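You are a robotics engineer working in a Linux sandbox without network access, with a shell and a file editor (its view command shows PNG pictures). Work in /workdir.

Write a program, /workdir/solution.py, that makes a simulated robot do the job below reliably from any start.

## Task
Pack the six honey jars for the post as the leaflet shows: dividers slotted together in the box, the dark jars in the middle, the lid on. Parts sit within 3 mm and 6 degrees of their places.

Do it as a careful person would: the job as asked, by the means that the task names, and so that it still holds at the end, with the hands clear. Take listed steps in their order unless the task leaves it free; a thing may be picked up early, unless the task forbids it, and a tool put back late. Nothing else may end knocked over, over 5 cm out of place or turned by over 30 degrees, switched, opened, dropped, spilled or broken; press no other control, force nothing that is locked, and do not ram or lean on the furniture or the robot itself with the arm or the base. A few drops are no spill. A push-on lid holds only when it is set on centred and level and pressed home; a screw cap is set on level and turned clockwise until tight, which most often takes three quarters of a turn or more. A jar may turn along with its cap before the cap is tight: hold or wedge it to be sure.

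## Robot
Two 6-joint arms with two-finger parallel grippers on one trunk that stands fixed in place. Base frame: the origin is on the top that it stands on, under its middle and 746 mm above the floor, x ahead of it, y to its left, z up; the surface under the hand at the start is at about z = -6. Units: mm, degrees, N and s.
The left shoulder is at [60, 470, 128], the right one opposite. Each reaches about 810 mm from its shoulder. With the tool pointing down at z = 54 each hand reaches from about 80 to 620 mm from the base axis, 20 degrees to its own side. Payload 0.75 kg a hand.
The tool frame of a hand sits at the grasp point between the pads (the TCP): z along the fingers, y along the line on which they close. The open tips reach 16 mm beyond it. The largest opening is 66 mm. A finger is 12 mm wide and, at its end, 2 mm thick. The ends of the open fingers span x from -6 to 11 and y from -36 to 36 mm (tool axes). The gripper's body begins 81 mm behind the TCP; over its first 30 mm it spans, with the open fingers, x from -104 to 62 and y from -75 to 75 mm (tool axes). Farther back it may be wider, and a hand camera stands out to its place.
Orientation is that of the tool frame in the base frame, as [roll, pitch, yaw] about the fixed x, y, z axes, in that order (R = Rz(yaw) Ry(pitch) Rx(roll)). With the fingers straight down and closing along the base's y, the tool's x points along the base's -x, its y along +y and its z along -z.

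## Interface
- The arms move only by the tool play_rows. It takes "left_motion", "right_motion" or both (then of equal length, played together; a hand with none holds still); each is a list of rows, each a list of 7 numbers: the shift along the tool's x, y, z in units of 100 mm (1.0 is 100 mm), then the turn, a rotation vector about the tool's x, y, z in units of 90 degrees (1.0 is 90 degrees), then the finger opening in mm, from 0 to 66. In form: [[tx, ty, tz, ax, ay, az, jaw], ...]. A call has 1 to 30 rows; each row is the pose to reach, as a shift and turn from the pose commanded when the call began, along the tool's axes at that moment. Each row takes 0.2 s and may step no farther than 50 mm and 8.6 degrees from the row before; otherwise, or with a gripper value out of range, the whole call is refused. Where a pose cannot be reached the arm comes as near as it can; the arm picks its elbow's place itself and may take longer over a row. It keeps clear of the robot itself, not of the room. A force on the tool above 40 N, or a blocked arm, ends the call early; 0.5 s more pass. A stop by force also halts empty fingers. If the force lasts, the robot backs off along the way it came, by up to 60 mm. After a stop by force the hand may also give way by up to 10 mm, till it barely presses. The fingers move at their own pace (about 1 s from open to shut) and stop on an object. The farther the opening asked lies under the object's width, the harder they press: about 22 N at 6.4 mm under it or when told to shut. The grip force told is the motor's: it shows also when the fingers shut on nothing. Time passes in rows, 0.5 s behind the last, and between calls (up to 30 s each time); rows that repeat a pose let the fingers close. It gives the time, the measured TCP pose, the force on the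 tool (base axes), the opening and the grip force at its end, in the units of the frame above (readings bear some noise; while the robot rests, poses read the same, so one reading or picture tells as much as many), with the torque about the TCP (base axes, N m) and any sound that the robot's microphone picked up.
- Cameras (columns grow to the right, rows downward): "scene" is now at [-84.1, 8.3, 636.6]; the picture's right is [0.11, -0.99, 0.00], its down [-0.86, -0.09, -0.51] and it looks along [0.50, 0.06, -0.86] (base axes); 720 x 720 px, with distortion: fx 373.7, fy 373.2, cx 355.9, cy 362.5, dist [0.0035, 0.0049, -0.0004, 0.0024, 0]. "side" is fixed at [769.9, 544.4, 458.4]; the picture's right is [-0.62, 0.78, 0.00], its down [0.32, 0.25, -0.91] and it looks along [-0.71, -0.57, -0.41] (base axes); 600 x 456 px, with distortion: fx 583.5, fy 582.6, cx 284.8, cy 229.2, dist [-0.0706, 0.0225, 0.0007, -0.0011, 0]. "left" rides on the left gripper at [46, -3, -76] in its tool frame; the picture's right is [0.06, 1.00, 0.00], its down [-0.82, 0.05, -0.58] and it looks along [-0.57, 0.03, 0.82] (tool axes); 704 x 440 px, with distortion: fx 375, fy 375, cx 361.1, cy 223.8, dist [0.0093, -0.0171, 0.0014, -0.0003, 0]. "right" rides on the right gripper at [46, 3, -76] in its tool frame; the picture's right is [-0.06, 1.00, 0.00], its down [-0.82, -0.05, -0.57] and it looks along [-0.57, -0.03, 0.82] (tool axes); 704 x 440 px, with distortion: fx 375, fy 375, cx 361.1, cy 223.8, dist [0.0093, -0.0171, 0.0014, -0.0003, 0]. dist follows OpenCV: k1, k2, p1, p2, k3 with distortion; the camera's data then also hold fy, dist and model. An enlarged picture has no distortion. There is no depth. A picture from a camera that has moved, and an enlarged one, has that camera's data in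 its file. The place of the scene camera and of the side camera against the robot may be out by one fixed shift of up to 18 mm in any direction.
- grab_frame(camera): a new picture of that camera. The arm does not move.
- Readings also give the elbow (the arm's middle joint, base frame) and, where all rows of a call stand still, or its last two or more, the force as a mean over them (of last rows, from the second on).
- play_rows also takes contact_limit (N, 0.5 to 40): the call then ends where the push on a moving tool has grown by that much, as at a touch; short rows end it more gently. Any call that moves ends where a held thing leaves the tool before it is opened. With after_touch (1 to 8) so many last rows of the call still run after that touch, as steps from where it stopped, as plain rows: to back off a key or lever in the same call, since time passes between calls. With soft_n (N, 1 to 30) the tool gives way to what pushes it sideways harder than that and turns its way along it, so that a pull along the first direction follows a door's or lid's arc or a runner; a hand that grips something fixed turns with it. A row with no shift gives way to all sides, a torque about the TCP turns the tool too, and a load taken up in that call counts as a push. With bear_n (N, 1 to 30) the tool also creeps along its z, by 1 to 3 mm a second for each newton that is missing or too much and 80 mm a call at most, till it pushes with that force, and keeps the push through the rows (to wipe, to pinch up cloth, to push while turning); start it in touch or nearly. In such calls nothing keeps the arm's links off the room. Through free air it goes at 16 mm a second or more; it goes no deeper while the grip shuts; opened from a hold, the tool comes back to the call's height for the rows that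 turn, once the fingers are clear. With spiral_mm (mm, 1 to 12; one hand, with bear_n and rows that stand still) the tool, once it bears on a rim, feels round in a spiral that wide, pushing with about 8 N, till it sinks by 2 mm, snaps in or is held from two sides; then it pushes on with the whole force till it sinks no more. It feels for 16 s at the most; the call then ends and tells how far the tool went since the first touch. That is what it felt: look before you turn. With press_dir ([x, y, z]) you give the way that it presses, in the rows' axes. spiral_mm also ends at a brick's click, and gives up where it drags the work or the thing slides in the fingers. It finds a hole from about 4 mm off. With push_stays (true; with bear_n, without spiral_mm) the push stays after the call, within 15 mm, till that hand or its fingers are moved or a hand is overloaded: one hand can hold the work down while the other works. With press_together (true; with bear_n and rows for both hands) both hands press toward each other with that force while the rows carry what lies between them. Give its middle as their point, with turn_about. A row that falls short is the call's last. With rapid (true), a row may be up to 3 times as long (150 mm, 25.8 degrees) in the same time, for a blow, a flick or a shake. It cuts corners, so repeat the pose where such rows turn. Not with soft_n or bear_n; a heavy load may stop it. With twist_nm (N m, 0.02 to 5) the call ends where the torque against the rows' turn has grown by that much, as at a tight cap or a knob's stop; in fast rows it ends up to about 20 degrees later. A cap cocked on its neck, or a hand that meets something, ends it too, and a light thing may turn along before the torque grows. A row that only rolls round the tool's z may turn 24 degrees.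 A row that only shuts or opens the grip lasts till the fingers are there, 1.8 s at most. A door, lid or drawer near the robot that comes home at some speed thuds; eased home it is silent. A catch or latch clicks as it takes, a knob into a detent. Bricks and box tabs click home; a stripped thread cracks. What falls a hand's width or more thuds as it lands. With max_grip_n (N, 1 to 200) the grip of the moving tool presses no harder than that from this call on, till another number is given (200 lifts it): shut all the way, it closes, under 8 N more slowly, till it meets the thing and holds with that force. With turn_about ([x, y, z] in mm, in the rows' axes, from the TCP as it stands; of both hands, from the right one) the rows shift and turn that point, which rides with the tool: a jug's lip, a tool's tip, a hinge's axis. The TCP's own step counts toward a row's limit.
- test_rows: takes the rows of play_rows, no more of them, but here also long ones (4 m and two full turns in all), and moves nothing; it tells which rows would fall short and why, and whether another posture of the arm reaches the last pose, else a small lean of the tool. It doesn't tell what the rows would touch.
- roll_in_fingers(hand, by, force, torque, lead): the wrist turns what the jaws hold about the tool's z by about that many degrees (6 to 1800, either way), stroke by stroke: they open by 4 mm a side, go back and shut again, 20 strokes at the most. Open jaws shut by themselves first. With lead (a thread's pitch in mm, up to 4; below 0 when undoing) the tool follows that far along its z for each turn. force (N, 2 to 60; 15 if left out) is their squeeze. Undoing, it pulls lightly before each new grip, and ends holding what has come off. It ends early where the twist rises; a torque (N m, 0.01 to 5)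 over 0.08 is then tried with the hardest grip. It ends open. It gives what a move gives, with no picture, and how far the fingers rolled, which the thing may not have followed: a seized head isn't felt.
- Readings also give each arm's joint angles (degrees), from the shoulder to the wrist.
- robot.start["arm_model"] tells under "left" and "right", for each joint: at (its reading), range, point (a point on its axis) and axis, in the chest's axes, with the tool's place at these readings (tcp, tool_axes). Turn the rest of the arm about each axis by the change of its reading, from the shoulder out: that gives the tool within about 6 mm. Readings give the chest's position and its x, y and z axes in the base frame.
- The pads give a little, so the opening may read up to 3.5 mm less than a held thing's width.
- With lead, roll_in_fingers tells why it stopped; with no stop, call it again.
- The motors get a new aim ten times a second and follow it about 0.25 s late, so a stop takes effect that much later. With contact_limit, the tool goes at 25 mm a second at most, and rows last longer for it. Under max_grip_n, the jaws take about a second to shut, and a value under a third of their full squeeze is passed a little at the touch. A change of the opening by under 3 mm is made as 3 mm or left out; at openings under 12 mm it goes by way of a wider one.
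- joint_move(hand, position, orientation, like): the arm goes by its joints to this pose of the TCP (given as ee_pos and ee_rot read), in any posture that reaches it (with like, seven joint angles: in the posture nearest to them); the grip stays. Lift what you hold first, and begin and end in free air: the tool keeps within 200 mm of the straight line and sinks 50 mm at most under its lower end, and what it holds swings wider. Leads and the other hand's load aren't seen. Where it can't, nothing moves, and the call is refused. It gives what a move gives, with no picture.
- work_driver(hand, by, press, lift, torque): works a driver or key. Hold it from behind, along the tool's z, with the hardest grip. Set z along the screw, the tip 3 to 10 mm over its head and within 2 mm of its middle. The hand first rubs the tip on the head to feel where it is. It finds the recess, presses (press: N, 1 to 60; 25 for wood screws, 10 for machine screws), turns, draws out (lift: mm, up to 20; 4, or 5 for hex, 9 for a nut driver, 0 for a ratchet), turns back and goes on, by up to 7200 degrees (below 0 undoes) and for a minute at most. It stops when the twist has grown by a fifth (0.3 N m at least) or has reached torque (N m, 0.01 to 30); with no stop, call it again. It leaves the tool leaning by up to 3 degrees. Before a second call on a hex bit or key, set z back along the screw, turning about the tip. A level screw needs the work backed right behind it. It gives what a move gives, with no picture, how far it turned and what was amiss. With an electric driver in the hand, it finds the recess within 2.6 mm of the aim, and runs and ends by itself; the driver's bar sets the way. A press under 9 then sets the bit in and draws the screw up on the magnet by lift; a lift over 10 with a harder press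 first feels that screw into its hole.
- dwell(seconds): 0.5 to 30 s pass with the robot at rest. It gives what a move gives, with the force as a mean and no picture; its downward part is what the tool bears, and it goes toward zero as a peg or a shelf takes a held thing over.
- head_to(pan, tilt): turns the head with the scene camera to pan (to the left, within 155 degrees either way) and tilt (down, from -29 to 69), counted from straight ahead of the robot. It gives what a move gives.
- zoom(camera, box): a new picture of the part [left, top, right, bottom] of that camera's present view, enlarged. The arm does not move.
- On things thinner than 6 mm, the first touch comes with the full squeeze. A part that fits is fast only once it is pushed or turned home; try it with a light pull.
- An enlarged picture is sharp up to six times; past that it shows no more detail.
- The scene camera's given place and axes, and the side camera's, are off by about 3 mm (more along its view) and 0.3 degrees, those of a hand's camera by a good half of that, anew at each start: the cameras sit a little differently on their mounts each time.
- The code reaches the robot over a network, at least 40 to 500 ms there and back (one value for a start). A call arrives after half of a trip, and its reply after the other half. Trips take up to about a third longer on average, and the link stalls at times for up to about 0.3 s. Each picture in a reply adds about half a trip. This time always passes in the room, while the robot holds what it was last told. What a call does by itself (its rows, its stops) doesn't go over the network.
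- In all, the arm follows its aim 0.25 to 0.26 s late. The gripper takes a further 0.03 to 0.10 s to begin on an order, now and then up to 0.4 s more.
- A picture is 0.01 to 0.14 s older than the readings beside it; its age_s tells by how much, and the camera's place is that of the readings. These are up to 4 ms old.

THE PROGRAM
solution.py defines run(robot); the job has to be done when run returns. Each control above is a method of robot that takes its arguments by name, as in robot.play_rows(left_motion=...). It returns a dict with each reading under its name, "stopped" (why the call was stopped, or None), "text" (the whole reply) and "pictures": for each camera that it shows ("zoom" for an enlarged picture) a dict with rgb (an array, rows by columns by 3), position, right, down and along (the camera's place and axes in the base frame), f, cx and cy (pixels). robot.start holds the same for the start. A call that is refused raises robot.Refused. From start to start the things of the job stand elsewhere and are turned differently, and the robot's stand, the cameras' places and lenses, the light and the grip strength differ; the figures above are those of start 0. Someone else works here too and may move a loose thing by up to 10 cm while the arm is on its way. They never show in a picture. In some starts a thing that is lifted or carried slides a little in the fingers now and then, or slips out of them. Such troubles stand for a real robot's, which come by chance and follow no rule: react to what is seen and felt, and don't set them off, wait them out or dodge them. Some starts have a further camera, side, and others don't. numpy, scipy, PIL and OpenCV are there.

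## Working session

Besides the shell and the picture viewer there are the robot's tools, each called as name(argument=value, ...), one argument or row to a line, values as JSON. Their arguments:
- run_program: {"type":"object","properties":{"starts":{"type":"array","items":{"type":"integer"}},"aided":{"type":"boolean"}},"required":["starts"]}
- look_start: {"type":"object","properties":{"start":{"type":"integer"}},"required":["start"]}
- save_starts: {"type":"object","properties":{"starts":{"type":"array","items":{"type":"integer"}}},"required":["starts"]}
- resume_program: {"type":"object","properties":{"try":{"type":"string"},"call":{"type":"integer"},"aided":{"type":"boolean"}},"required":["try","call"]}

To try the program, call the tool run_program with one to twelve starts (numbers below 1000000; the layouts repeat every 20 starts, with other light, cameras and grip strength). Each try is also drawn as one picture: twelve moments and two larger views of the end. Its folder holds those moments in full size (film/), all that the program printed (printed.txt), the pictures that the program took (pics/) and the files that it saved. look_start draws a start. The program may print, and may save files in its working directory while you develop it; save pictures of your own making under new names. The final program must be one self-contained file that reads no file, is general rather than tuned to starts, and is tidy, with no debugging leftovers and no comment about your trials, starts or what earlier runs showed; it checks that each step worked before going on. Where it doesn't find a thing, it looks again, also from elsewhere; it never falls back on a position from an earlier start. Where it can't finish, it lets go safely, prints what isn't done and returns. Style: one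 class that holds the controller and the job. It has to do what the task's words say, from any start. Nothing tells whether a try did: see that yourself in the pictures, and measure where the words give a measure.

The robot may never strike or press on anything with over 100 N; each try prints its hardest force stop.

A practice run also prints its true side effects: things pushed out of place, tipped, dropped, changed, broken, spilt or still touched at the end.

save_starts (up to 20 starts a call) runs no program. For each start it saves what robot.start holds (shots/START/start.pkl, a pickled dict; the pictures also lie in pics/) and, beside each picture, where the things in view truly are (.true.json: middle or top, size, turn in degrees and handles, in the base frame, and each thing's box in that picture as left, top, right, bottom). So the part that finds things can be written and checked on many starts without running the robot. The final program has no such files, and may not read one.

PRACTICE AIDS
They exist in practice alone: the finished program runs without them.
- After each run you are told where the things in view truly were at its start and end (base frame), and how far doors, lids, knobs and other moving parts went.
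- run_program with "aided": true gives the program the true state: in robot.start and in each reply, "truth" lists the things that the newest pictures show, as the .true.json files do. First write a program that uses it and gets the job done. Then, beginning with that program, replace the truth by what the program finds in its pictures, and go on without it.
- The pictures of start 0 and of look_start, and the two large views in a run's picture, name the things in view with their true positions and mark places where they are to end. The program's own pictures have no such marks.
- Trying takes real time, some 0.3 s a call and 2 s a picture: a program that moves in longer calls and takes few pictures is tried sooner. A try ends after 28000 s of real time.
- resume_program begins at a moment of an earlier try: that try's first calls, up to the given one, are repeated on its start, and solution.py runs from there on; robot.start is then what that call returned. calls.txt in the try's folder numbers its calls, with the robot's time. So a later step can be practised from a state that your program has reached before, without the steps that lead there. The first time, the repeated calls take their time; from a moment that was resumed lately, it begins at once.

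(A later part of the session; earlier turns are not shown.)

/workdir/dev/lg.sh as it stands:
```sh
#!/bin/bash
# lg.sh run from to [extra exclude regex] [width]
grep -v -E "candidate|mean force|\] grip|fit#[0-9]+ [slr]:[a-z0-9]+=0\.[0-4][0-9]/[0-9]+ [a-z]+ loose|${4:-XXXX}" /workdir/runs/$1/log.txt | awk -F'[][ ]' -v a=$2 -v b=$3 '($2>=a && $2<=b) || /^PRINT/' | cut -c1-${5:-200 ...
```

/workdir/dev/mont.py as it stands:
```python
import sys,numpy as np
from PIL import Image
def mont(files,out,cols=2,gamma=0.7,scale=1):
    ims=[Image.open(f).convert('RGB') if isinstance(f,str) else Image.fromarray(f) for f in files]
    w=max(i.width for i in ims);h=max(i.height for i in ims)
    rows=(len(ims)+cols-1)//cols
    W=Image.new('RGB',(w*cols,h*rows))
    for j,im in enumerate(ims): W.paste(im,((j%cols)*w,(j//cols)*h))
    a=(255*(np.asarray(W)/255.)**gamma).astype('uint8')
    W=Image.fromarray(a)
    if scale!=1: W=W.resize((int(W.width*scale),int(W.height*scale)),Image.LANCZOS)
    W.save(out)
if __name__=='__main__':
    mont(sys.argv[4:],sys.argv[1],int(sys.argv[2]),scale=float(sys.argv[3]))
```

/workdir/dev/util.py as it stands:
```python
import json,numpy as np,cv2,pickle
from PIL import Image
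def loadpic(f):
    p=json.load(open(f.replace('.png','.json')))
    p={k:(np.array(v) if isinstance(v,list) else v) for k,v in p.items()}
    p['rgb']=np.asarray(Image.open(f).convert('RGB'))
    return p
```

run_program(
  starts=[100,101,102,103,104,105,106,107,108,109,110,111],
)

```text
start 100: the program ran to its end; ended at 448 s after 387 calls; force stops 0; side effects: none; picture: runs/017_start100/film.png
truly, at the start (base frame, mm): honey gift box middle [169.0, 65.0, 11.0], turned 94.0 degrees; long card divider middle [264.0, 277.0, 17.0], turned -91.0 degrees; short card divider middle [164.0, 278.0, 17.0], turned -91.0 degrees; short card divider middle [214.0, 278.0, 17.0], turned -91.0 degrees; green box lid middle [352.0, 276.0, 38.0], turned -91.0 degrees; light honey jar middle [237.0, -133.0, 32.0], turned 89.0 degrees; light honey jar middle [154.0, -214.0, 32.0], turned 89.0 degrees; light honey jar middle [319.0, -134.0, 32.0], turned 89.0 degrees; light honey jar middle [236.0, -215.0, 32.0], turned 89.0 degrees; dark honey jar middle [155.0, -132.0, 32.0], turned 89.0 degrees; dark honey jar middle [304.0, -247.0, 32.0], turned 46.0 degrees; honey pack leaflet middle [518.0, 30.0, 124.0], turned -93.0 degrees; jar board middle [236.0, -174.0, -5.0], turned -91.0 degrees; divider board middle [269.0, 277.0, 1.0], turned -91.0 degrees; small orange t-shirt middle [464.0, -401.0, 26.0], its own corners (two of the hem, then the upper outer ends) [[454.0, -444.0, -8.0], [437.0, -393.0, -7.0], [461.0, -285.0, -8.0], [519.0, -444.0, -8.0]], the middle of its top edge [466.0, -371.0, 47.0], 18% lying open
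truly, at the end (base frame, mm): honey gift box middle [169.0, 67.0, 11.0], turned 94.0 degrees; long card divider middle [170.0, 67.0, 13.0], turned -86.0 degrees; short card divider middle [168.0, 93.0, 13.0], turned 4.0 degrees; short card divider middle [171.0, 42.0, 13.0], turned 4.0 degrees; green box lid middle [169.0, 66.0, 53.0], turned -86.0 degrees; light honey jar middle [147.0, 13.0, 28.0], turned 107.0 degrees; light honey jar middle [198.0, 17.0, 28.0], turned 63.0 degrees; light honey jar middle [140.0, 117.0, 28.0], turned 153.0 degrees; light honey jar middle [192.0, 119.0, 28.0], turned -177.0 degrees; dark honey jar middle [195.0, 68.0, 28.0], turned 62.0 degrees; dark honey jar middle [144.0, 65.0, 28.0], turned 80.0 degrees; divider board middle [270.0, 277.0, 1.0], turned -91.0 degrees; small orange t-shirt middle [464.0, -401.0, 26.0], its own corners (two of the hem, then the upper outer ends) [[454.0, -444.0, -8.0], [437.0, -393.0, -7.0], [461.0, -285.0, -8.0], [519.0, -444.0, -8.0]], the middle of its top edge [466.0, -371.0, 47.0], 18% lying open; jar board middle [236.0, -174.0, -5.0], turned -91.0 degrees; folded orange t-shirt middle [234.0, -389.0, -240.0], turned -92.0 degrees
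The jars are packed and the lid is on.
real 649 cpu 59

start 101: the program ran to its end; ended at 533 s after 405 calls; force stops 0; side effects: none; picture: runs/017_start101/film.png
truly, at the start (base frame, mm): honey gift box middle [166.0, 22.0, 10.0], turned 144.0 degrees; long card divider middle [172.0, 252.0, 16.0], turned -91.0 degrees; short card divider middle [72.0, 253.0, 16.0], turned -91.0 degrees; short card divider middle [122.0, 253.0, 16.0], turned -91.0 degrees; green box lid middle [260.0, 251.0, 37.0], turned -91.0 degrees; light honey jar middle [174.0, -156.0, 31.0], turned 96.0 degrees; light honey jar middle [114.0, -251.0, 31.0], turned -149.0 degrees; light honey jar middle [255.0, -147.0, 31.0], turned 96.0 degrees; light honey jar middle [182.0, -237.0, 31.0], turned 96.0 degrees; dark honey jar middle [96.0, -140.0, 31.0], turned 130.0 degrees; dark honey jar middle [274.0, -255.0, 31.0], turned -93.0 degrees; honey pack leaflet middle [451.0, 48.0, 123.0], turned -93.0 degrees; divider board middle [177.0, 252.0, 0.0], turned -91.0 degrees; jar board middle [178.0, -196.0, -6.0], turned -84.0 degrees; small orange t-shirt middle [401.0, -416.0, 22.0], its own corners (two of the hem, then the upper outer ends) [[481.0, -414.0, -8.0], [408.0, -420.0, -8.0], [356.0, -316.0, -9.0], [453.0, -495.0, -9.0]], the middle of its top edge [318.0, -390.0, -5.0], 20% lying open
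truly, at the end (base frame, mm): honey gift box middle [165.0, 23.0, 10.0], turned 144.0 degrees; long card divider middle [164.0, 23.0, 12.0], turned -36.0 degrees; short card divider middle [144.0, 39.0, 12.0], turned -127.0 degrees; short card divider middle [185.0, 8.0, 12.0], turned -126.0 degrees; green box lid middle [164.0, 22.0, 53.0], turned -36.0 degrees; light honey jar middle [192.0, -28.0, 27.0], turned 105.0 degrees; light honey jar middle [221.0, 12.0, 27.0], turned -141.0 degrees; light honey jar middle [107.0, 33.0, 27.0], turned 75.0 degrees; light honey jar middle [138.0, 75.0, 27.0], turned 135.0 degrees; dark honey jar middle [179.0, 43.0, 27.0], turned 123.0 degrees; dark honey jar middle [150.0, 2.0, 27.0], turned -54.0 degrees; small orange t-shirt middle [401.0, -416.0, 22.0], its own corners (two of the hem, then the upper outer ends) [[481.0, -414.0, -8.0], [408.0, -420.0, -8.0], [356.0, -316.0, -9.0], [453.0, -495.0, -9.0]], the middle of its top edge [318.0, -390.0, -5.0], 20% lying open; divider board middle [177.0, 252.0, 0.0], turned -91.0 degrees; jar board middle [178.0, -196.0, -6.0], turned -84.0 degrees; honey pack leaflet middle [451.0, 48.0, 123.0], turned -93.0 degrees
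truly, parts that move: new brown carton left bottom flap turns from 90 (shut) to 0 (open) degrees: 0 at the start, 0 to 0 on the way, 0 at the end; new brown carton back bottom flap turns from 90 (shut) to 0 (open) degrees: 0 at the start, 0 to 0 on the way, 0 at the end
The jars are packed and the lid is on.
real 720 cpu 58

start 102: the program ran to its end; ended at 563 s after 382 calls; force stops 0; side effects: none; picture: runs/017_start102/film.png
truly, at the start (base frame, mm): honey gift box middle [234.0, -11.0, 16.0], turned -169.0 degrees; long card divider middle [239.0, 235.0, 22.0], turned -92.0 degrees; short card divider middle [140.0, 238.0, 22.0], turned -92.0 degrees; short card divider middle [189.0, 237.0, 22.0], turned -92.0 degrees; green box lid middle [327.0, 232.0, 43.0], turned -92.0 degrees; light honey jar middle [273.0, -166.0, 37.0], turned 101.0 degrees; light honey jar middle [209.0, -262.0, 37.0], turned 101.0 degrees; light honey jar middle [354.0, -150.0, 37.0], turned 101.0 degrees; light honey jar middle [289.0, -246.0, 37.0], turned 101.0 degrees; dark honey jar middle [202.0, -167.0, 37.0], turned -96.0 degrees; dark honey jar middle [370.0, -230.0, 37.0], turned 101.0 degrees; small orange t-shirt middle [527.0, -391.0, 31.0], its own corners (two of the hem, then the upper outer ends) [[522.0, -435.0, -3.0], [499.0, -386.0, -2.0], [511.0, -276.0, -3.0], [586.0, -428.0, -3.0]], the middle of its top edge [525.0, -361.0, 52.0], 18% lying open; honey pack leaflet middle [534.0, 43.0, 129.0], turned -87.0 degrees; divider board middle [244.0, 235.0, 6.0], turned -92.0 degrees; jar board middle [281.0, -206.0, 0.0], turned -79.0 degrees
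truly, at the end (base frame, mm): honey gift box middle [234.0, -8.0, 16.0], turned -169.0 degrees; long card divider middle [234.0, -8.0, 18.0], turned 11.0 degrees; short card divider middle [259.0, -3.0, 18.0], turned -79.0 degrees; short card divider middle [208.0, -13.0, 18.0], turned -79.0 degrees; green box lid middle [234.0, -8.0, 59.0], turned 11.0 degrees; light honey jar middle [187.0, -43.0, 33.0], turned 112.0 degrees; light honey jar middle [178.0, 7.0, 33.0], turned 98.0 degrees; light honey jar middle [279.0, 28.0, 33.0], turned 113.0 degrees; light honey jar middle [289.0, -24.0, 33.0], turned 113.0 degrees; dark honey jar middle [238.0, -34.0, 33.0], turned -100.0 degrees; dark honey jar middle [227.0, 16.0, 33.0], turned 128.0 degrees; divider board middle [242.0, 235.0, 6.0], turned -92.0 degrees; jar board middle [281.0, -206.0, 0.0], turned -79.0 degrees; small orange t-shirt middle [527.0, -391.0, 31.0], its own corners (two of the hem, then the upper outer ends) [[522.0, -435.0, -3.0], [499.0, -386.0, -2.0], [511.0, -276.0, -3.0], [586.0, -428.0, -3.0]], the middle of its top edge [525.0, -361.0, 52.0], 18% lying open
The jars are packed and the lid is on.
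real 717 cpu 56

start 103: the program ran to its end; ended at 537 s after 406 calls; force stops 0; side effects: none; picture: runs/017_start103/film.png
truly, at the start (base frame, mm): honey gift box middle [168.0, -39.0, 18.0], turned -72.0 degrees; long card divider middle [169.0, 200.0, 24.0], turned -94.0 degrees; short card divider middle [69.0, 207.0, 24.0], turned -94.0 degrees; short card divider middle [119.0, 203.0, 24.0], turned -94.0 degrees; green box lid middle [257.0, 193.0, 44.0], turned -94.0 degrees; light honey jar middle [184.0, -194.0, 39.0], turned 91.0 degrees; light honey jar middle [103.0, -277.0, 39.0], turned 91.0 degrees; light honey jar middle [266.0, -193.0, 39.0], turned 91.0 degrees; light honey jar middle [185.0, -276.0, 39.0], turned 91.0 degrees; dark honey jar middle [102.0, -195.0, 39.0], turned 91.0 degrees; dark honey jar middle [257.0, -282.0, 39.0], turned -16.0 degrees; small orange t-shirt middle [435.0, -427.0, 29.0], its own corners (two of the hem, then the upper outer ends) [[357.0, -433.0, -1.0], [429.0, -423.0, -1.0], [486.0, -525.0, -1.0], [380.0, -351.0, -1.0]], the middle of its top edge [520.0, -449.0, 3.0], 21% lying open; honey pack leaflet middle [452.0, -18.0, 130.0], turned -89.0 degrees; divider board middle [174.0, 199.0, 8.0], turned -94.0 degrees; jar board middle [185.0, -235.0, 2.0], turned -89.0 degrees
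truly, at the end (base frame, mm): honey gift box middle [168.0, -36.0, 18.0], turned -71.0 degrees; long card divider middle [168.0, -36.0, 20.0], turned -71.0 degrees; short card divider middle [159.0, -11.0, 20.0], turned 19.0 degrees; short card divider middle [176.0, -60.0, 20.0], turned -161.0 degrees; green box lid middle [168.0, -34.0, 60.0], turned -71.0 degrees; light honey jar middle [160.0, -93.0, 35.0], turned 111.0 degrees; light honey jar middle [209.0, -76.0, 35.0], turned 78.0 degrees; light honey jar middle [176.0, 22.0, 35.0], turned 110.0 degrees; dark honey jar middle [191.0, -27.0, 35.0], turned 78.0 degrees; dark honey jar middle [144.0, -45.0, 35.0], turned 20.0 degrees; small orange t-shirt middle [435.0, -427.0, 29.0], its own corners (two of the hem, then the upper outer ends) [[357.0, -433.0, -1.0], [429.0, -423.0, -1.0], [486.0, -525.0, -1.0], [380.0, -351.0, -1.0]], the middle of its top edge [520.0, -449.0, 3.0], 21% lying open; jar board middle [185.0, -235.0, 2.0], turned -89.0 degrees; divider board middle [174.0, 199.0, 8.0], turned -94.0 degrees
The jars are packed and the lid is on.
real 717 cpu 57

start 104: the program ran to its end; ended at 554 s after 377 calls; force stops 0; side effects: none; picture: runs/017_start104/film.png
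truly, at the start (base frame, mm): honey gift box middle [233.0, 52.0, 16.0], turned -96.0 degrees; long card divider middle [283.0, 256.0, 22.0], turned -94.0 degrees; short card divider middle [183.0, 263.0, 22.0], turned -94.0 degrees; short card divider middle [233.0, 259.0, 22.0], turned -94.0 degrees; green box lid middle [371.0, 250.0, 43.0], turned -94.0 degrees; light honey jar middle [276.0, -124.0, 37.0], turned 95.0 degrees; light honey jar middle [201.0, -213.0, 37.0], turned 95.0 degrees; light honey jar middle [358.0, -117.0, 37.0], turned 95.0 degrees; light honey jar middle [283.0, -206.0, 37.0], turned 95.0 degrees; dark honey jar middle [194.0, -131.0, 37.0], turned 95.0 degrees; dark honey jar middle [358.0, -228.0, 37.0], turned -94.0 degrees; divider board middle [288.0, 256.0, 6.0], turned -94.0 degrees; honey pack leaflet middle [542.0, 47.0, 129.0], turned -93.0 degrees; jar board middle [279.0, -165.0, 0.0], turned -85.0 degrees; small orange t-shirt middle [499.0, -400.0, 31.0], its own corners (two of the hem, then the upper outer ends) [[490.0, -443.0, -2.0], [473.0, -392.0, -2.0], [495.0, -283.0, -3.0], [555.0, -442.0, -3.0]], the middle of its top edge [501.0, -370.0, 52.0], 18% lying open
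truly, at the end (base frame, mm): honey gift box middle [233.0, 54.0, 16.0], turned -96.0 degrees; long card divider middle [233.0, 54.0, 18.0], turned -96.0 degrees; short card divider middle [236.0, 79.0, 18.0], turned -6.0 degrees; short card divider middle [230.0, 28.0, 18.0], turned -6.0 degrees; green box lid middle [233.0, 54.0, 59.0], turned -96.0 degrees; light honey jar middle [254.0, 1.0, 33.0], turned 74.0 degrees; light honey jar middle [202.0, 5.0, 33.0], turned 104.0 degrees; light honey jar middle [265.0, 103.0, 33.0], turned -166.0 degrees; light honey jar middle [214.0, 106.0, 33.0], turned 149.0 degrees; dark honey jar middle [208.0, 55.0, 33.0], turned 104.0 degrees; dark honey jar middle [259.0, 50.0, 33.0], turned -84.0 degrees; divider board middle [287.0, 256.0, 6.0], turned -94.0 degrees; small orange t-shirt middle [499.0, -400.0, 31.0], its own corners (two of the hem, then the upper outer ends) [[490.0, -443.0, -2.0], [473.0, -392.0, -2.0], [495.0, -283.0, -3.0], [555.0, -442.0, -3.0]], the middle of its top edge [501.0, -370.0, 52.0], 18% lying open; jar board middle [279.0, -165.0, 0.0], turned -85.0 degrees
The jars are packed and the lid is on.
real 703 cpu 56

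start 105: the program ran to its end; ended at 450 s after 378 calls; force stops 0; side effects: none; picture: runs/017_start105/film.png
truly, at the start (base frame, mm): honey gift box middle [212.0, 14.0, 11.0], turned 113.0 degrees; long card divider middle [205.0, 248.0, 17.0], turned -83.0 degrees; short card divider middle [106.0, 236.0, 17.0], turned -83.0 degrees; short card divider middle [155.0, 242.0, 17.0], turned -83.0 degrees; green box lid middle [292.0, 258.0, 38.0], turned -83.0 degrees; light honey jar middle [216.0, -193.0, 32.0], turned 95.0 degrees; light honey jar middle [141.0, -281.0, 32.0], turned 95.0 degrees; light honey jar middle [298.0, -186.0, 32.0], turned 95.0 degrees; light honey jar middle [223.0, -274.0, 32.0], turned 95.0 degrees; dark honey jar middle [151.0, -192.0, 32.0], turned 107.0 degrees; dark honey jar middle [305.0, -268.0, 32.0], turned 95.0 degrees; honey pack leaflet middle [490.0, 39.0, 124.0], turned -89.0 degrees; jar board middle [219.0, -233.0, -5.0], turned -85.0 degrees; small orange t-shirt middle [467.0, -405.0, 26.0], its own corners (two of the hem, then the upper outer ends) [[474.0, -361.0, -7.0], [494.0, -411.0, -7.0], [478.0, -520.0, -8.0], [409.0, -366.0, -8.0]], the middle of its top edge [467.0, -434.0, 48.0], 18% lying open; divider board middle [210.0, 249.0, 1.0], turned -83.0 degrees
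truly, at the end (base frame, mm): honey gift box middle [210.0, 16.0, 11.0], turned 113.0 degrees; long card divider middle [210.0, 16.0, 13.0], turned -67.0 degrees; short card divider middle [200.0, 41.0, 13.0], turned 23.0 degrees; short card divider middle [220.0, -7.0, 13.0], turned 23.0 degrees; green box lid middle [211.0, 15.0, 54.0], turned -67.0 degrees; light honey jar middle [207.0, -41.0, 28.0], turned 103.0 degrees; light honey jar middle [254.0, -22.0, 28.0], turned 102.0 degrees; light honey jar middle [167.0, 53.0, 28.0], turned 134.0 degrees; light honey jar middle [214.0, 75.0, 28.0], turned 161.0 degrees; dark honey jar middle [233.0, 27.0, 28.0], turned 100.0 degrees; dark honey jar middle [186.0, 6.0, 28.0], turned 118.0 degrees; divider board middle [210.0, 249.0, 1.0], turned -83.0 degrees; jar board middle [219.0, -233.0, -5.0], turned -85.0 degrees; small orange t-shirt middle [467.0, -405.0, 26.0], its own corners (two of the hem, then the upper outer ends) [[474.0, -361.0, -7.0], [494.0, -411.0, -7.0], [478.0, -520.0, -8.0], [409.0, -366.0, -8.0]], the middle of its top edge [467.0, -434.0, 48.0], 18% lying open
The jars are packed and the lid is on.
real 622 cpu 56

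start 106: the program ran to its end; ended at 664 s after 412 calls; force stops 0; side effects: none; picture: runs/017_start106/film.png
truly, at the start (base frame, mm): honey gift box middle [171.0, 37.0, 12.0], turned -85.0 degrees; long card divider middle [221.0, 248.0, 18.0], turned -93.0 degrees; short card divider middle [121.0, 252.0, 18.0], turned -93.0 degrees; short card divider middle [171.0, 250.0, 18.0], turned -93.0 degrees; green box lid middle [309.0, 243.0, 39.0], turned -93.0 degrees; light honey jar middle [250.0, -152.0, 33.0], turned 84.0 degrees; light honey jar middle [160.0, -225.0, 33.0], turned 84.0 degrees; light honey jar middle [331.0, -160.0, 33.0], turned 84.0 degrees; light honey jar middle [241.0, -233.0, 33.0], turned 84.0 degrees; dark honey jar middle [180.0, -130.0, 33.0], turned -78.0 degrees; dark honey jar middle [309.0, -338.0, 15.0], turned -5.0 degrees; honey pack leaflet middle [500.0, 1.0, 125.0], turned -91.0 degrees; jar board middle [245.0, -193.0, -4.0], turned -96.0 degrees; small orange t-shirt middle [472.0, -395.0, 27.0], its own corners (two of the hem, then the upper outer ends) [[480.0, -352.0, -7.0], [499.0, -402.0, -6.0], [481.0, -511.0, -7.0], [415.0, -355.0, -7.0]], the middle of its top edge [472.0, -425.0, 48.0], 18% lying open; divider board middle [226.0, 247.0, 2.0], turned -93.0 degrees
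truly, at the end (base frame, mm): honey gift box middle [171.0, 39.0, 12.0], turned -85.0 degrees; long card divider middle [170.0, 39.0, 14.0], turned -85.0 degrees; short card divider middle [168.0, 66.0, 14.0], turned 5.0 degrees; short card divider middle [173.0, 14.0, 14.0], turned 5.0 degrees; green box lid middle [170.0, 39.0, 55.0], turned -85.0 degrees; light honey jar middle [201.0, -10.0, 29.0], turned 73.0 degrees; light honey jar middle [150.0, -14.0, 29.0], turned 90.0 degrees; light honey jar middle [141.0, 88.0, 29.0], turned 121.0 degrees; light honey jar middle [191.0, 93.0, 29.0], turned 86.0 degrees; dark honey jar middle [145.0, 36.0, 29.0], turned -73.0 degrees; dark honey jar middle [195.0, 43.0, 29.0], turned -113.0 degrees; divider board middle [226.0, 247.0, 2.0], turned -93.0 degrees; small orange t-shirt middle [472.0, -395.0, 27.0], its own corners (two of the hem, then the upper outer ends) [[480.0, -352.0, -7.0], [499.0, -402.0, -6.0], [481.0, -511.0, -7.0], [415.0, -355.0, -7.0]], the middle of its top edge [472.0, -425.0, 48.0], 18% lying open; jar board middle [245.0, -193.0, -4.0], turned -96.0 degrees
The jars are packed and the lid is on.
real 791 cpu 74

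start 107: the program ran to its end; ended at 275 s after 168 calls; force stops 0; side effects: none; picture: runs/017_start107/film.png
truly, at the start (base frame, mm): honey gift box middle [298.0, -58.0, 17.0], turned 88.0 degrees; long card divider middle [297.0, 207.0, 23.0], turned -83.0 degrees; short card divider middle [197.0, 195.0, 23.0], turned -83.0 degrees; short card divider middle [247.0, 201.0, 23.0], turned -83.0 degrees; green box lid middle [384.0, 218.0, 44.0], turned -83.0 degrees; light honey jar middle [319.0, -218.0, 38.0], turned 92.0 degrees; light honey jar middle [239.0, -303.0, 38.0], turned 92.0 degrees; light honey jar middle [401.0, -215.0, 38.0], turned 92.0 degrees; light honey jar middle [321.0, -300.0, 38.0], turned 92.0 degrees; dark honey jar middle [237.0, -221.0, 38.0], turned 92.0 degrees; dark honey jar middle [413.0, -324.0, 38.0], turned -19.0 degrees; jar board middle [320.0, -259.0, 1.0], turned -88.0 degrees; divider board middle [302.0, 208.0, 7.0], turned -83.0 degrees; honey pack leaflet middle [571.0, -29.0, 130.0], turned -90.0 degrees; small orange t-shirt middle [538.0, -449.0, 29.0], its own corners (two of the hem, then the upper outer ends) [[617.0, -446.0, -1.0], [545.0, -453.0, -1.0], [490.0, -351.0, -2.0], [592.0, -527.0, -2.0]], the middle of its top edge [454.0, -426.0, 2.0], 20% lying open
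truly, at the end (base frame, mm): honey gift box middle [298.0, -58.0, 17.0], turned 88.0 degrees; long card divider middle [298.0, -58.0, 19.0], turned 88.0 degrees; short card divider middle [198.0, 195.0, 23.0], turned -83.0 degrees; short card divider middle [49.0, 202.0, 15.0], turned -51.0 degrees; green box lid middle [384.0, 218.0, 44.0], turned -83.0 degrees; light honey jar middle [319.0, -218.0, 38.0], turned 92.0 degrees; light honey jar middle [239.0, -303.0, 38.0], turned 92.0 degrees; light honey jar middle [401.0, -215.0, 38.0], turned 92.0 degrees; light honey jar middle [321.0, -300.0, 38.0], turned 92.0 degrees; dark honey jar middle [237.0, -221.0, 38.0], turned 92.0 degrees; dark honey jar middle [413.0, -324.0, 38.0], turned -19.0 degrees; jar board middle [320.0, -259.0, 1.0], turned -88.0 degrees; divider board middle [302.0, 208.0, 7.0], turned -83.0 degrees; small orange t-shirt middle [538.0, -449.0, 29.0], its own corners (two of the hem, then the upper outer ends) [[617.0, -446.0, -1.0], [545.0, -453.0, -1.0], [490.0, -351.0, -2.0], [592.0, -527.0, -2.0]], the middle of its top edge [454.0, -426.0, 2.0], 20% lying open
Setback: the box has moved
Setback: the box has moved
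Setback: the box has moved
Setback: the box has moved
Setback: the box has moved
Setback: the box has moved
Setback: the box has moved
Not done: short divider 1, short divider 2, dark jar 1, dark jar 2, light jar 1, light jar 2, light jar 3, light jar 4, lid on top
real 460 cpu 67

start 108: the program ran to its end; ended at 544 s after 386 calls; force stops 0; side effects: none; picture: runs/017_start108/film.png
truly, at the start (base frame, mm): honey gift box middle [282.0, 45.0, 13.0], turned 92.0 degrees; long card divider middle [341.0, 276.0, 19.0], turned -91.0 degrees; short card divider middle [241.0, 278.0, 19.0], turned -91.0 degrees; short card divider middle [291.0, 277.0, 19.0], turned -91.0 degrees; green box lid middle [429.0, 274.0, 40.0], turned -91.0 degrees; light honey jar middle [357.0, -137.0, 34.0], turned 84.0 degrees; light honey jar middle [266.0, -210.0, 34.0], turned 84.0 degrees; light honey jar middle [438.0, -146.0, 34.0], turned 84.0 degrees; light honey jar middle [348.0, -219.0, 34.0], turned 84.0 degrees; dark honey jar middle [275.0, -128.0, 34.0], turned 84.0 degrees; dark honey jar middle [409.0, -251.0, 34.0], turned 84.0 degrees; jar board middle [352.0, -178.0, -3.0], turned -96.0 degrees; divider board middle [346.0, 276.0, 3.0], turned -91.0 degrees; honey pack leaflet middle [608.0, 26.0, 126.0], turned -89.0 degrees; small orange t-shirt middle [583.0, -400.0, 28.0], its own corners (two of the hem, then the upper outer ends) [[576.0, -444.0, -6.0], [556.0, -394.0, -5.0], [573.0, -284.0, -6.0], [641.0, -439.0, -6.0]], the middle of its top edge [583.0, -370.0, 49.0], 18% lying open
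truly, at the end (base frame, mm): honey gift box middle [283.0, 47.0, 13.0], turned 92.0 degrees; long card divider middle [282.0, 47.0, 15.0], turned -88.0 degrees; short card divider middle [282.0, 72.0, 15.0], turned 2.0 degrees; short card divider middle [283.0, 21.0, 15.0], turned 2.0 degrees; green box lid middle [283.0, 46.0, 56.0], turned -88.0 degrees; light honey jar middle [259.0, -5.0, 30.0], turned 98.0 degrees; light honey jar middle [307.0, 99.0, 30.0], turned 87.0 degrees; light honey jar middle [310.0, -5.0, 30.0], turned 85.0 degrees; light honey jar middle [255.0, 97.0, 30.0], turned 160.0 degrees; dark honey jar middle [257.0, 45.0, 30.0], turned 103.0 degrees; dark honey jar middle [306.0, 46.0, 30.0], turned 101.0 degrees; divider board middle [345.0, 276.0, 3.0], turned -91.0 degrees; jar board middle [353.0, -178.0, -3.0], turned -96.0 degrees; small orange t-shirt middle [583.0, -400.0, 28.0], its own corners (two of the hem, then the upper outer ends) [[576.0, -444.0, -6.0], [556.0, -394.0, -5.0], [573.0, -284.0, -6.0], [641.0, -439.0, -6.0]], the middle of its top edge [583.0, -370.0, 49.0], 18% lying open
The jars are packed and the lid is on.
real 697 cpu 57

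start 109: the program ran to its end; ended at 938 s after 608 calls; force stops 0; side effects: none; picture: runs/017_start109/film.png
truly, at the start (base frame, mm): honey gift box middle [132.0, 12.0, 20.0], turned 95.0 degrees; long card divider middle [202.0, 234.0, 26.0], turned -93.0 degrees; short card divider middle [103.0, 239.0, 26.0], turned -93.0 degrees; short card divider middle [152.0, 236.0, 26.0], turned -93.0 degrees; green box lid middle [290.0, 230.0, 46.0], turned -93.0 degrees; light honey jar middle [216.0, -193.0, 41.0], turned 90.0 degrees; light honey jar middle [144.0, -285.0, 41.0], turned -91.0 degrees; light honey jar middle [298.0, -193.0, 41.0], turned 90.0 degrees; light honey jar middle [216.0, -275.0, 41.0], turned 90.0 degrees; dark honey jar middle [132.0, -170.0, 41.0], turned 153.0 degrees; dark honey jar middle [278.0, -293.0, 41.0], turned 179.0 degrees; honey pack leaflet middle [478.0, -12.0, 132.0], turned -93.0 degrees; jar board middle [216.0, -234.0, 4.0], turned -90.0 degrees; divider board middle [207.0, 234.0, 10.0], turned -93.0 degrees; small orange t-shirt middle [428.0, -417.0, 34.0], its own corners (two of the hem, then the upper outer ends) [[438.0, -374.0, 1.0], [455.0, -425.0, 1.0], [432.0, -533.0, 1.0], [373.0, -375.0, 1.0]], the middle of its top edge [427.0, -447.0, 56.0], 18% lying open
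truly, at the end (base frame, mm): honey gift box middle [132.0, 12.0, 20.0], turned 95.0 degrees; long card divider middle [202.0, 234.0, 26.0], turned -93.0 degrees; short card divider middle [103.0, 239.0, 26.0], turned -93.0 degrees; short card divider middle [152.0, 236.0, 26.0], turned -93.0 degrees; green box lid middle [290.0, 230.0, 46.0], turned -93.0 degrees; light honey jar middle [216.0, -193.0, 41.0], turned 90.0 degrees; light honey jar middle [144.0, -285.0, 41.0], turned -91.0 degrees; light honey jar middle [298.0, -193.0, 41.0], turned 90.0 degrees; light honey jar middle [216.0, -275.0, 41.0], turned 90.0 degrees; dark honey jar middle [132.0, -170.0, 41.0], turned 153.0 degrees; dark honey jar middle [278.0, -293.0, 41.0], turned 179.0 degrees; small orange t-shirt middle [428.0, -417.0, 34.0], its own corners (two of the hem, then the upper outer ends) [[438.0, -374.0, 1.0], [455.0, -425.0, 1.0], [432.0, -533.0, 1.0], [373.0, -375.0, 1.0]], the middle of its top edge [427.0, -447.0, 56.0], 18% lying open; jar board middle [216.0, -234.0, 4.0], turned -90.0 degrees; divider board middle [207.0, 234.0, 10.0], turned -93.0 degrees; honey pack leaflet middle [478.0, -12.0, 132.0], turned -93.0 degrees
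Setback: the left hand's camera does not find the box
Setback: no long divider is to be seen
Setback: no long divider is to be seen
Setback: no long divider is to be seen
Setback: no long divider is to be seen
Setback: no long divider is to be seen
Setback: no long divider is to be seen
Not done: long divider, short divider 1, short divider 2, dark jar 1, dark jar 2, light jar 1, light jar 2, light jar 3, light jar 4, lid on top
real 1296 cpu 391

start 110: the program ran to its end; ended at 507 s after 391 calls; force stops 0; side effects: none; picture: runs/017_start110/film.png
truly, at the start (base frame, mm): honey gift box middle [239.0, 17.0, 15.0], turned -156.0 degrees; long card divider middle [294.0, 232.0, 21.0], turned -95.0 degrees; short card divider middle [194.0, 241.0, 21.0], turned -95.0 degrees; short card divider middle [244.0, 237.0, 21.0], turned -95.0 degrees; green box lid middle [381.0, 225.0, 42.0], turned -95.0 degrees; light honey jar middle [253.0, -168.0, 36.0], turned 17.0 degrees; light honey jar middle [195.0, -258.0, 36.0], turned 97.0 degrees; light honey jar middle [348.0, -158.0, 36.0], turned 97.0 degrees; light honey jar middle [276.0, -248.0, 36.0], turned 97.0 degrees; dark honey jar middle [185.0, -176.0, 36.0], turned 97.0 degrees; dark honey jar middle [368.0, -277.0, 36.0], turned 1.0 degrees; jar board middle [271.0, -208.0, -1.0], turned -83.0 degrees; divider board middle [299.0, 232.0, 5.0], turned -95.0 degrees; honey pack leaflet middle [558.0, 11.0, 128.0], turned -95.0 degrees; small orange t-shirt middle [490.0, -418.0, 30.0], its own corners (two of the hem, then the upper outer ends) [[479.0, -461.0, -3.0], [464.0, -409.0, -3.0], [490.0, -302.0, -4.0], [544.0, -462.0, -4.0]], the middle of its top edge [493.0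, -388.0, 52.0], 18% lying open
truly, at the end (base frame, mm): honey gift box middle [239.0, 19.0, 15.0], turned -156.0 degrees; long card divider middle [239.0, 20.0, 17.0], turned -156.0 degrees; short card divider middle [262.0, 30.0, 17.0], turned -66.0 degrees; short card divider middle [215.0, 9.0, 17.0], turned -67.0 degrees; green box lid middle [239.0, 18.0, 58.0], turned -156.0 degrees; light honey jar middle [181.0, 22.0, 32.0], turned 26.0 degrees; light honey jar middle [202.0, -25.0, 32.0], turned 106.0 degrees; light honey jar middle [277.0, 63.0, 32.0], turned 121.0 degrees; light honey jar middle [298.0, 18.0, 32.0], turned 120.0 degrees; dark honey jar middle [249.0, -5.0, 32.0], turned 105.0 degrees; dark honey jar middle [228.0, 42.0, 32.0], turned 38.0 degrees; divider board middle [298.0, 232.0, 5.0], turned -95.0 degrees; jar board middle [271.0, -208.0, -1.0], turned -83.0 degrees; small orange t-shirt middle [490.0, -418.0, 30.0], its own corners (two of the hem, then the upper outer ends) [[479.0, -461.0, -3.0], [464.0, -409.0, -3.0], [490.0, -302.0, -4.0], [544.0, -462.0, -4.0]], the middle of its top edge [493.0, -388.0, 52.0], 18% lying open
The jars are packed and the lid is on.
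real 659 cpu 56

start 111: the program ran to its end; ended at 818 s after 644 calls; force stops 0; side effects: none; picture: runs/017_start111/film.png
truly, at the start (base frame, mm): honey gift box middle [254.0, 59.0, 14.0], turned -88.0 degrees; long card divider middle [251.0, 287.0, 20.0], turned -77.0 degrees; short card divider middle [154.0, 265.0, 20.0], turned -77.0 degrees; short card divider middle [203.0, 276.0, 20.0], turned -77.0 degrees; green box lid middle [335.0, 322.0, 40.0], turned -81.0 degrees; light honey jar middle [293.0, -121.0, 35.0], turned 107.0 degrees; light honey jar middle [238.0, -223.0, 35.0], turned 107.0 degrees; light honey jar middle [371.0, -97.0, 35.0], turned 107.0 degrees; light honey jar middle [317.0, -199.0, 35.0], turned 107.0 degrees; dark honey jar middle [214.0, -145.0, 35.0], turned 107.0 degrees; dark honey jar middle [398.0, -195.0, 35.0], turned -50.0 degrees; jar board middle [305.0, -160.0, -2.0], turned -73.0 degrees; divider board middle [256.0, 289.0, 4.0], turned -77.0 degrees; honey pack leaflet middle [550.0, 71.0, 126.0], turned -87.0 degrees; small orange t-shirt middle [543.0, -337.0, 28.0], its own corners (two of the hem, then the upper outer ends) [[548.0, -293.0, -5.0], [570.0, -342.0, -5.0], [559.0, -452.0, -5.0], [483.0, -301.0, -6.0]], the middle of its top edge [544.0, -367.0, 50.0], 18% lying open
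truly, at the end (base frame, mm): honey gift box middle [262.0, 48.0, 13.0], turned -87.0 degrees; long card divider middle [261.0, 47.0, 15.0], turned -87.0 degrees; short card divider middle [260.0, 73.0, 15.0], turned 3.0 degrees; short card divider middle [262.0, 22.0, 15.0], turned 3.0 degrees; green box lid middle [264.0, 47.0, 56.0], turned -87.0 degrees; light honey jar middle [234.0, 96.0, 30.0], turned 171.0 degrees; light honey jar middle [238.0, -5.0, 30.0], turned 114.0 degrees; light honey jar middle [286.0, 99.0, 30.0], turned 159.0 degrees; light honey jar middle [290.0, -2.0, 30.0], turned 45.0 degrees; dark honey jar middle [288.0, 48.0, 30.0], turned 96.0 degrees; dark honey jar middle [234.0, 45.0, 30.0], turned -2.0 degrees; divider board middle [255.0, 289.0, 4.0], turned -77.0 degrees; jar board middle [305.0, -160.0, -2.0], turned -73.0 degrees; small orange t-shirt middle [543.0, -337.0, 28.0], its own corners (two of the hem, then the upper outer ends) [[548.0, -293.0, -5.0], [570.0, -342.0, -5.0], [559.0, -452.0, -5.0], [483.0, -301.0, -6.0]], the middle of its top edge [544.0, -367.0, 50.0], 18% lying open; honey pack leaflet middle [550.0, 71.0, 126.0], turned -87.0 degrees
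Setback: the right hand was stopped: stopped in row 6 (right hand): the held thing left the tool; the commanded pose is now the measured one
Setback: the right hand was stopped: stopped in row 6 (right hand): the held thing left the tool; the commanded pose is now the measured one
Setback: the fingers do not get round the lid on top
The jars are packed and the lid is on.
real 975 cpu 71
```

```bash
cd /workdir; grep -n "=====\|Setback" runs/017_start107/log.txt | head -8; dev/lg.sh 017_start107 45 85 "joints|loose" 260
```

```text
65:[11 8] ===== long divider
153:[54 69] ===== short divider 1
178:PRINT Setback: the box has moved
220:[80 108] ===== short divider 1
225:PRINT Setback: the box has moved
267:[94 132] ===== short divider 1
272:PRINT Setback: the box has moved
314:[108 156] ===== short divider 1
[51 69] fit#36 s:bo=0.98/171 box[ 0. -0. 0. 0. -0. 0.]
[51 69] in box long divider long [ 0.33 -0.04 0.46 -0.03 -0.05 -0.07] 0.33
[51 69] fit#40 s:lodi=1.00/76 long divider[ 0.3 -0.3 0. 0. -0. -0.1]
[54 69] ===== short divider 1
[54 69] plan short divider 1 26.56 5.14 15.92 left True 14.00 30.00 [23.3 0. 33.18] [ 61.7 25.88 96.21 -7.65 86.25 -16.71] [ 77.58 49.85 53.09 -28.52 72.02 -94.13]
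[57 83] settle [ 0.09 -1.42 -1.32 -0.18 0.18 -0.06]
[58 84] settle [ 0.01 -1.43 -1.14 -0.16 0.22 0.03]
[59 85] settle [ 0.09 -1.31 -1.09 -0.13 0.22 0.2 ]
[60 86] settle [ 0.15 0.23 0.89 0.15 0.39 -0.04]
[62 88] settle [ 1.71 0.45 0.35 0.3 0.26 -0.2 ]
[63 89] settle [-0.16 0.87 0.64 0.17 -0.24 -0.09]
[64 90] settle [-0.07 0.79 0.69 0.17 -0.23 -0.09]
[65 91] settle [-0.51 0.1 0.22 0.05 -0.23 0.16]
[71 99] fit#59 l:bo=0.79/38 l:lodi=0.99/68 l:shdi1=1.00/34 s:bo=0.18/2 s:shdi1=0.00/0 left[-0.2 -0.4 0.2 0.1 0.2 0. ] short divider 1[ 0.1 0. -0.2 -0.1 -0.1 -0. ] box[-0.2 -0.1 0. 0. 0. -0. ]
[71 99] fit#60 l:bo=0.80/39 l:lodi=0.99/68 l:shdi1=1.00/34 s:bo=0.18/2 s:shdi1=0.00/0 left[-0.2 -0. 0.3 0. 0.2 0. ] short divider 1[ 0.1 0. -0.2 -0.1 -0.2 -0. ] box[-0.7 -0.1 0. 0. 0. -0. ]
PRINT Setback: the box has moved
[77 108] fit#63 s:bo=0.98/174 box[ 0. -0. -0. 0. -0. 0.]
[77 108] in box long divider long [ 0.3 -0.05 0.46 -0.04 -0.05 -0.06] 0.33
[77 108] fit#66 s:lodi=1.00/76 long divider[ 0.2 -0.3 0. 0. -0. -0.1]
[80 108] ===== short divider 1
[85 124] fit#83 l:bo=0.80/40 l:shdi1=1.00/34 l:lodi=0.97/66 s:bo=0.25/3 s:shdi1=0.00/0 left[-0.4 -0.3 0.2 0.1 0.2 0. ] short divider 1[ 0.2 0. -0.3 -0.1 -0.1 -0. ] box[-0.2 -0.1 0. 0. 0. 0. ]
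[85 124] fit#84 l:bo=0.80/40 l:shdi1=1.00/34 l:lodi=0.97/66 s:bo=0.25/3 s:shdi1=0.00/0 left[-0.4 -0. 0.2 0.1 0.2 0. ] short divider 1[ 0.2 0. -0.3 -0.1 -0.2 -0. ] box[-0.5 -0.1 0. 0. 0. 0.1]
PRINT Setback: the box has moved
PRINT Setback: the box has moved
PRINT Setback: the box has moved
PRINT Setback: the box has moved
PRINT Setback: the box has moved
PRINT Setback: the box has moved
PRINT Not done: short divider 1, short divider 2, dark jar 1, dark jar 2, light jar 1, light jar 2, light jar 3, light jar 4, lid on top
```

```bash
cd /workdir && head -60 runs/017_start109/log.txt | grep -v joints | cut -c1-200
```

```text
[5 9] candidate lid [264. 208. 0.] 9 0.27
[5 9] candidate lid [292. 180. 0.] 0 0.27
[5 9] candidate lid [642. 334. 0.] 10 0.27
[5 9] candidate lid [635. 411. 0.] 8 0.26
[5 9] candidate lid [656. 467. 0.] 4 0.26
[5 9] candidate lid [656. 306. 0.] 0 0.25
[5 9] candidate lid [607. 334. 0.] 10 0.25
[5 9] candidate lid [313. 61. 0.] 16 0.25
[6 9] fit#0 s:lilo0=0.42/61 lid loose 0[11.5 8. 0.4 -0.2 0.1 -3. ]
[6 9] fit#1 s:lilo0=0.42/61 lid loose 0[-0. -0. 0. -0. 0. -0.]
[6 9] fit#2 s:lilo0=0.36/52 lid loose 0[-10.4 12.6 -1.4 -0.1 -0.2 -2.9]
[6 9] fit#3 s:lilo0=0.36/52 lid loose 0[ 0. -0. 0.1 -0. -0.1 -0. ]
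[7 9] fit#4 s:lilo0=0.04/6 lid loose 0[-4.4 0.1 -0.8 -0.1 0. 1.1]
[7 9] fit#5 s:lilo0=0.04/6 lid loose 0[-0.2 8.4 -8.8 -0.2 0.3 6.6]
[8 9] fit#6 s:lilo0=0.00/0 lid loose 0[-0.3 0. 0. -0. -0. 0. ]
[8 9] fit#7 s:lilo0=0.05/7 lid loose 0[ 1.1 -0.3 1.4 -0. -0.1 11.1]
[8 9] fit#8 s:lilo0=0.04/6 lid loose 0[-11.2 -1.1 -0.2 -0. 0.1 1.1]
[9 9] fit#9 s:lilo0=0.02/3 lid loose 0[-0.1 -1.3 -1.8 0.2 -0.1 1.1]
[9 9] candidate lid [264. 208. 0.] 9 0.27
[9 9] candidate lid [292. 180. 0.] 0 0.27
[9 9] candidate lid [642. 334. 0.] 10 0.27
[9 9] candidate lid [635. 411. 0.] 8 0.26
[9 9] candidate lid [656. 467. 0.] 4 0.26
[9 9] candidate lid [656. 306. 0.] 0 0.25
[9 9] candidate lid [607. 334. 0.] 10 0.25
[9 9] candidate lid [313. 61. 0.] 16 0.25
[9 9] fit#10 s:lilo0=0.33/47 lid loose 0[10.8 -5.3 0.5 -0.3 0.1 -3. ]
[9 9] fit#11 s:lilo0=0.49/70 lid loose 0[ 0.1 -7.9 -0.1 0.4 -0. 0.1]
[9 9] fit#12 s:lilo0=1.00/144 lid loose 0[ 0. -11.8 -0.1 -0.3 -0. -0.1]
[9 9] fit#13 s:lilo0=0.19/27 lid loose 0[ 4.8 14.8 -10.2 5.2 2.1 -2.4]
[9 9] fit#14 s:lilo0=0.12/18 lid loose 0[-1.3 0.3 2.7 4.4 -4.4 1.5]
[9 9] fit#15 s:lilo0=0.11/13 lid loose 0[-2.6 -1.1 3.7 0.2 -3.7 -0.3]
[9 9] fit#16 s:lilo0=0.34/48 lid loose 0[-0.6 11.4 2.3 4.2 4.8 3.1]
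[9 9] fit#17 s:lilo0=0.37/53 lid loose 0[ 3.2 -0.4 -3.2 -4.5 -3.8 -0.5]
[9 9] fit#18 s:lilo0=0.38/54 lid loose 0[ 7.1 1.3 -7.3 -0.3 -3.1 -0.6]
[9 9] fit#19 s:lilo0=0.16/23 lid loose 0[-3.5 -0.9 11.3 0.3 4.5 -3.3]
[9 9] fit#20 s:lilo0=0.39/56 lid loose 0[ 1.4 5.4 -6.3 0.9 7.4 -3.2]
[9 9] fit#21 s:lilo0=0.40/57 lid loose 0[ 0.4 0. -0.3 -0. -0. -0. ]
[9 9] fit#22 s:lilo0=0.39/56 lid loose 0[ 0.1 0. -0.1 0. -0. 0. ]
[9 9] fit#23 s:lilo0=0.40/58 lid loose 0[ 0.5 8.1 -3.4 -2.3 1.7 -3.3]
[9 9] fit#24 s:lilo0=0.43/62 lid loose 0[ 2.6 2.3 -9.7 -0.1 -7.7 -1.9]
[9 9] fit#25 s:lilo0=0.46/66 lid loose 0[-9.3 -2.2 9.8 0.3 -4.4 -1. ]
[9 9] fit#26 s:lilo0=0.36/52 lid loose 0[-24.2 0.7 15.3 1.8 5.8 6.1]
[9 9] fit#27 s:lilo0=0.36/52 lid loose 0[-0.6 0.4 -1.9 0. 0.9 0.1]
[9 9] fit#28 s:lilo0=0.36/52 lid loose 0[-0.2 0.1 -0.3 0. 0.2 0. ]
[9 9] fit#29 s:lilo0=0.27/32 lid loose 0[ 26.6 2.9 -29.4 -2.7 -4.7 5.1]
[9 9] fit#30 s:lilo0=0.04/6 lid loose 0[-5. 1.7 1.1 -1.5 1.5 0.9]
[9 9] fit#31 s:lilo0=0.00/0 lid loose 0[ 6.3 -5.6 -8.8 5.2 -3.6 1.9]
[9 9] fit#32 s:lilo0=0.03/5 lid loose 0[-3.1 -2.9 -0.3 -4.9 1.2 8.3]
[9 9] fit#33 s:lilo0=0.00/0 lid loose 0[-1.5 7.9 5.6 8.7 0.8 0.3]
[9 9] fit#34 s:lilo0=0.06/8 lid loose 0[-17. 7.1 5.6 -2.3 8.3 -0. ]
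[9 9] fit#35 s:lilo0=0.04/6 lid loose 0[ 2.2 -0.5 1.1 -1.5 -3.6 -1.5]
[9 9] fit#36 s:lilo0=0.03/5 lid loose 0[-10.1 -0.2 -1.2 -2.7 3.3 2.3]
[9 9] fit#37 s:lilo0=0.03/4 lid loose 0[-8.7 9.4 6.8 0.4 4.3 2.2]
[9 9] fit#38 s:lilo0=0.03/4 lid loose 0[-11. 19.7 15.6 7.6 0.4 4.3]
[9 9] fit#39 s:lilo0=0.04/6 lid loose 0[-5.2 -0.1 0.9 -9.2 4. 3.3]
[9 9] fit#40 s:lilo0=0.05/7 lid loose 0[-1.3 -2. -1.1 -6.5 1.2 0.8]
[9 9] fit#41 s:lilo0=0.01/2 lid loose 0[ 0.1 0.1 0. 0.2 -0.1 -0.1]
```

```bash
cd /workdir && ls runs/017_start109/pics | head -5; python3 dev/mont.py pics/m1.png 2 0.8 runs/017_start109/pics/$(ls runs/017_start109/pics | grep scene.png | sed -n 2p) runs/017_start107/pics/$(ls runs/017_start107/pics | grep scene.png | sed -n 2p); sed -n 30,80p dev/dbg.py; cat dev/t24.py
```

```text
000_left.json
000_left.png
000_right.json
000_right.png
000_scene.json
    if hand: M=inverse(readpose(r,hand))@M
    im=(im/grey).astype(np.float32)
    clear=np.ones(im.shape[:2],bool)
    if hand:
        b=cv2.blur(im,(5,5));d=(b.max(2)<.45)&(np.ptp(b,axis=2)<.08);d[:130]=0
        clear=cv2.dilate(d.astype(np.uint8),np.ones((11,11)))==0
    return SimpleNamespace(image=im,hand=hand,mount=M,focal=np.array([p['f'],p.get('fy',p['f'])]),centre=np.array([p['cx'],p['cy']]),dist=np.array(p.get('dist',np.zeros(5)),float),clear=clear)
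def rectify(P,view,T,xr,yr,res=8):
    xs=np.arange(xr[0],xr[1],1/res);ys=np.arange(yr[1],yr[0],-1/res)
    G=np.stack([*np.meshgrid(xs,ys),np.zeros((len(ys),len(xs)))],-1)
    uv=P.project(view,apply(T,G)).astype(np.float32)
    im=np.clip(cv2.remap(view.image,uv,None,cv2.INTER_CUBIC)*130,0,255).astype(np.uint8)
    for x in range(int(np.ceil(xr[0]/10))*10,int(xr[1]),10):
        im[::6,int((x-xr[0])*res)]=255;cv2.putText(im,str(x),(int((x-xr[0])*res)+2,12),0,.4,(255,255,0))
    for y in range(int(np.ceil((yr[0]+.1)/10))*10,int(yr[1]),10):
        im[int((yr[1]-y)*res),::6]=255;cv2.putText(im,str(y),(2,int((yr[1]-y)*res)-2),0,.4,(255,255,0))
    return im
def fq(q): return ' '.join(f'{k[0][0]}:{k[1]}={v[0]:.2f}/{v[1]}' for k,v in q.items())
def fp(T): return f"{T[:3,3]} yaw {yaw_of(T):.2f} tilt {np.degrees(T[:2,2])}"
HoneyPacker.log=lambda s,*a:None
def picfile(d,n):
    calls=[int(l.split()[0]) for l in open(d+'/calls.txt') if l.split()[-1] in('zoom','grab_frame')]
    fs=sorted(glob.glob(d+'/pics/*.png'),key=lambda f:int(f.split('/')[-1].split('_')[0]))
    return fs[len(fs)-len(calls)+calls.index(n)]
def loadfit(run,i,when='after'):
    d=f'/workdir/runs/{run}';F=pickle.load(open(d+'/fits.pkl','rb'))[i]
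    P=HoneyPacker.__new__(HoneyPacker);P.random=np.random.default_rng(0)
    P.pose=dict(F[when]);P.holder=F['holder'];P.shape={n:SHAPES[kind_of(n)] for n in P.holder if kind_of(n) in SHAPES};S=[]
    for v,n in F['views']:
        v=SimpleNamespace(**v);v.clear=cv2.imdecode(v.clear,0)>0;v.traits=None
        v.image=(np.asarray(Image.open(picfile(d,v.n)).convert('RGB'))/v.white).astype(np.float32);S.append((v,[x for x in n if x in P.shape]))
    return P,S,F
if __name__=='__main__':
    ims=[]
    for i in sys.argv[3:]:
        P,S,F=loadfit(sys.argv[1],int(i));ims+=[overlay(P,v,n) for v,n in S]
    ims.sort(key=lambda i:-i.shape[0]);n=min(len(ims),2 if len(ims) in(2,4) else 3)
    rows=[np.hstack([np.pad(i,((0,ims[k].shape[0]-i.shape[0]),(0,720-i.shape[1]),(0,0))) for i in ims[k:k+n]]) for k in range(0,len(ims),n)]
    mont([np.vstack([np.pad(r,((0,0),(0,720*n-r.shape[1]),(0,0))) for r in rows])],'/workdir/pics/m1.png',1,.75,float(sys.argv[2]))
exec(open('/workdir/dev/drops.py').read())
import time
for a in sys.argv[1:]:
    run,_,n=a.partition(':');P=replay(run,int(n or 0));t=time.time()
    for k in('lid','long','light'):P.search(P.overview,k)
    print(a,f'{time.time()-t:.0f}s z{P.robot.nz}',[k for k in HANDLING if P.lacking(k)],[(n,P.pose[n][:3,3].round(),round(tilt_of(P.pose[n]))) for n in P.held_by(None) if tilt_of(P.pose[n])>2])
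```

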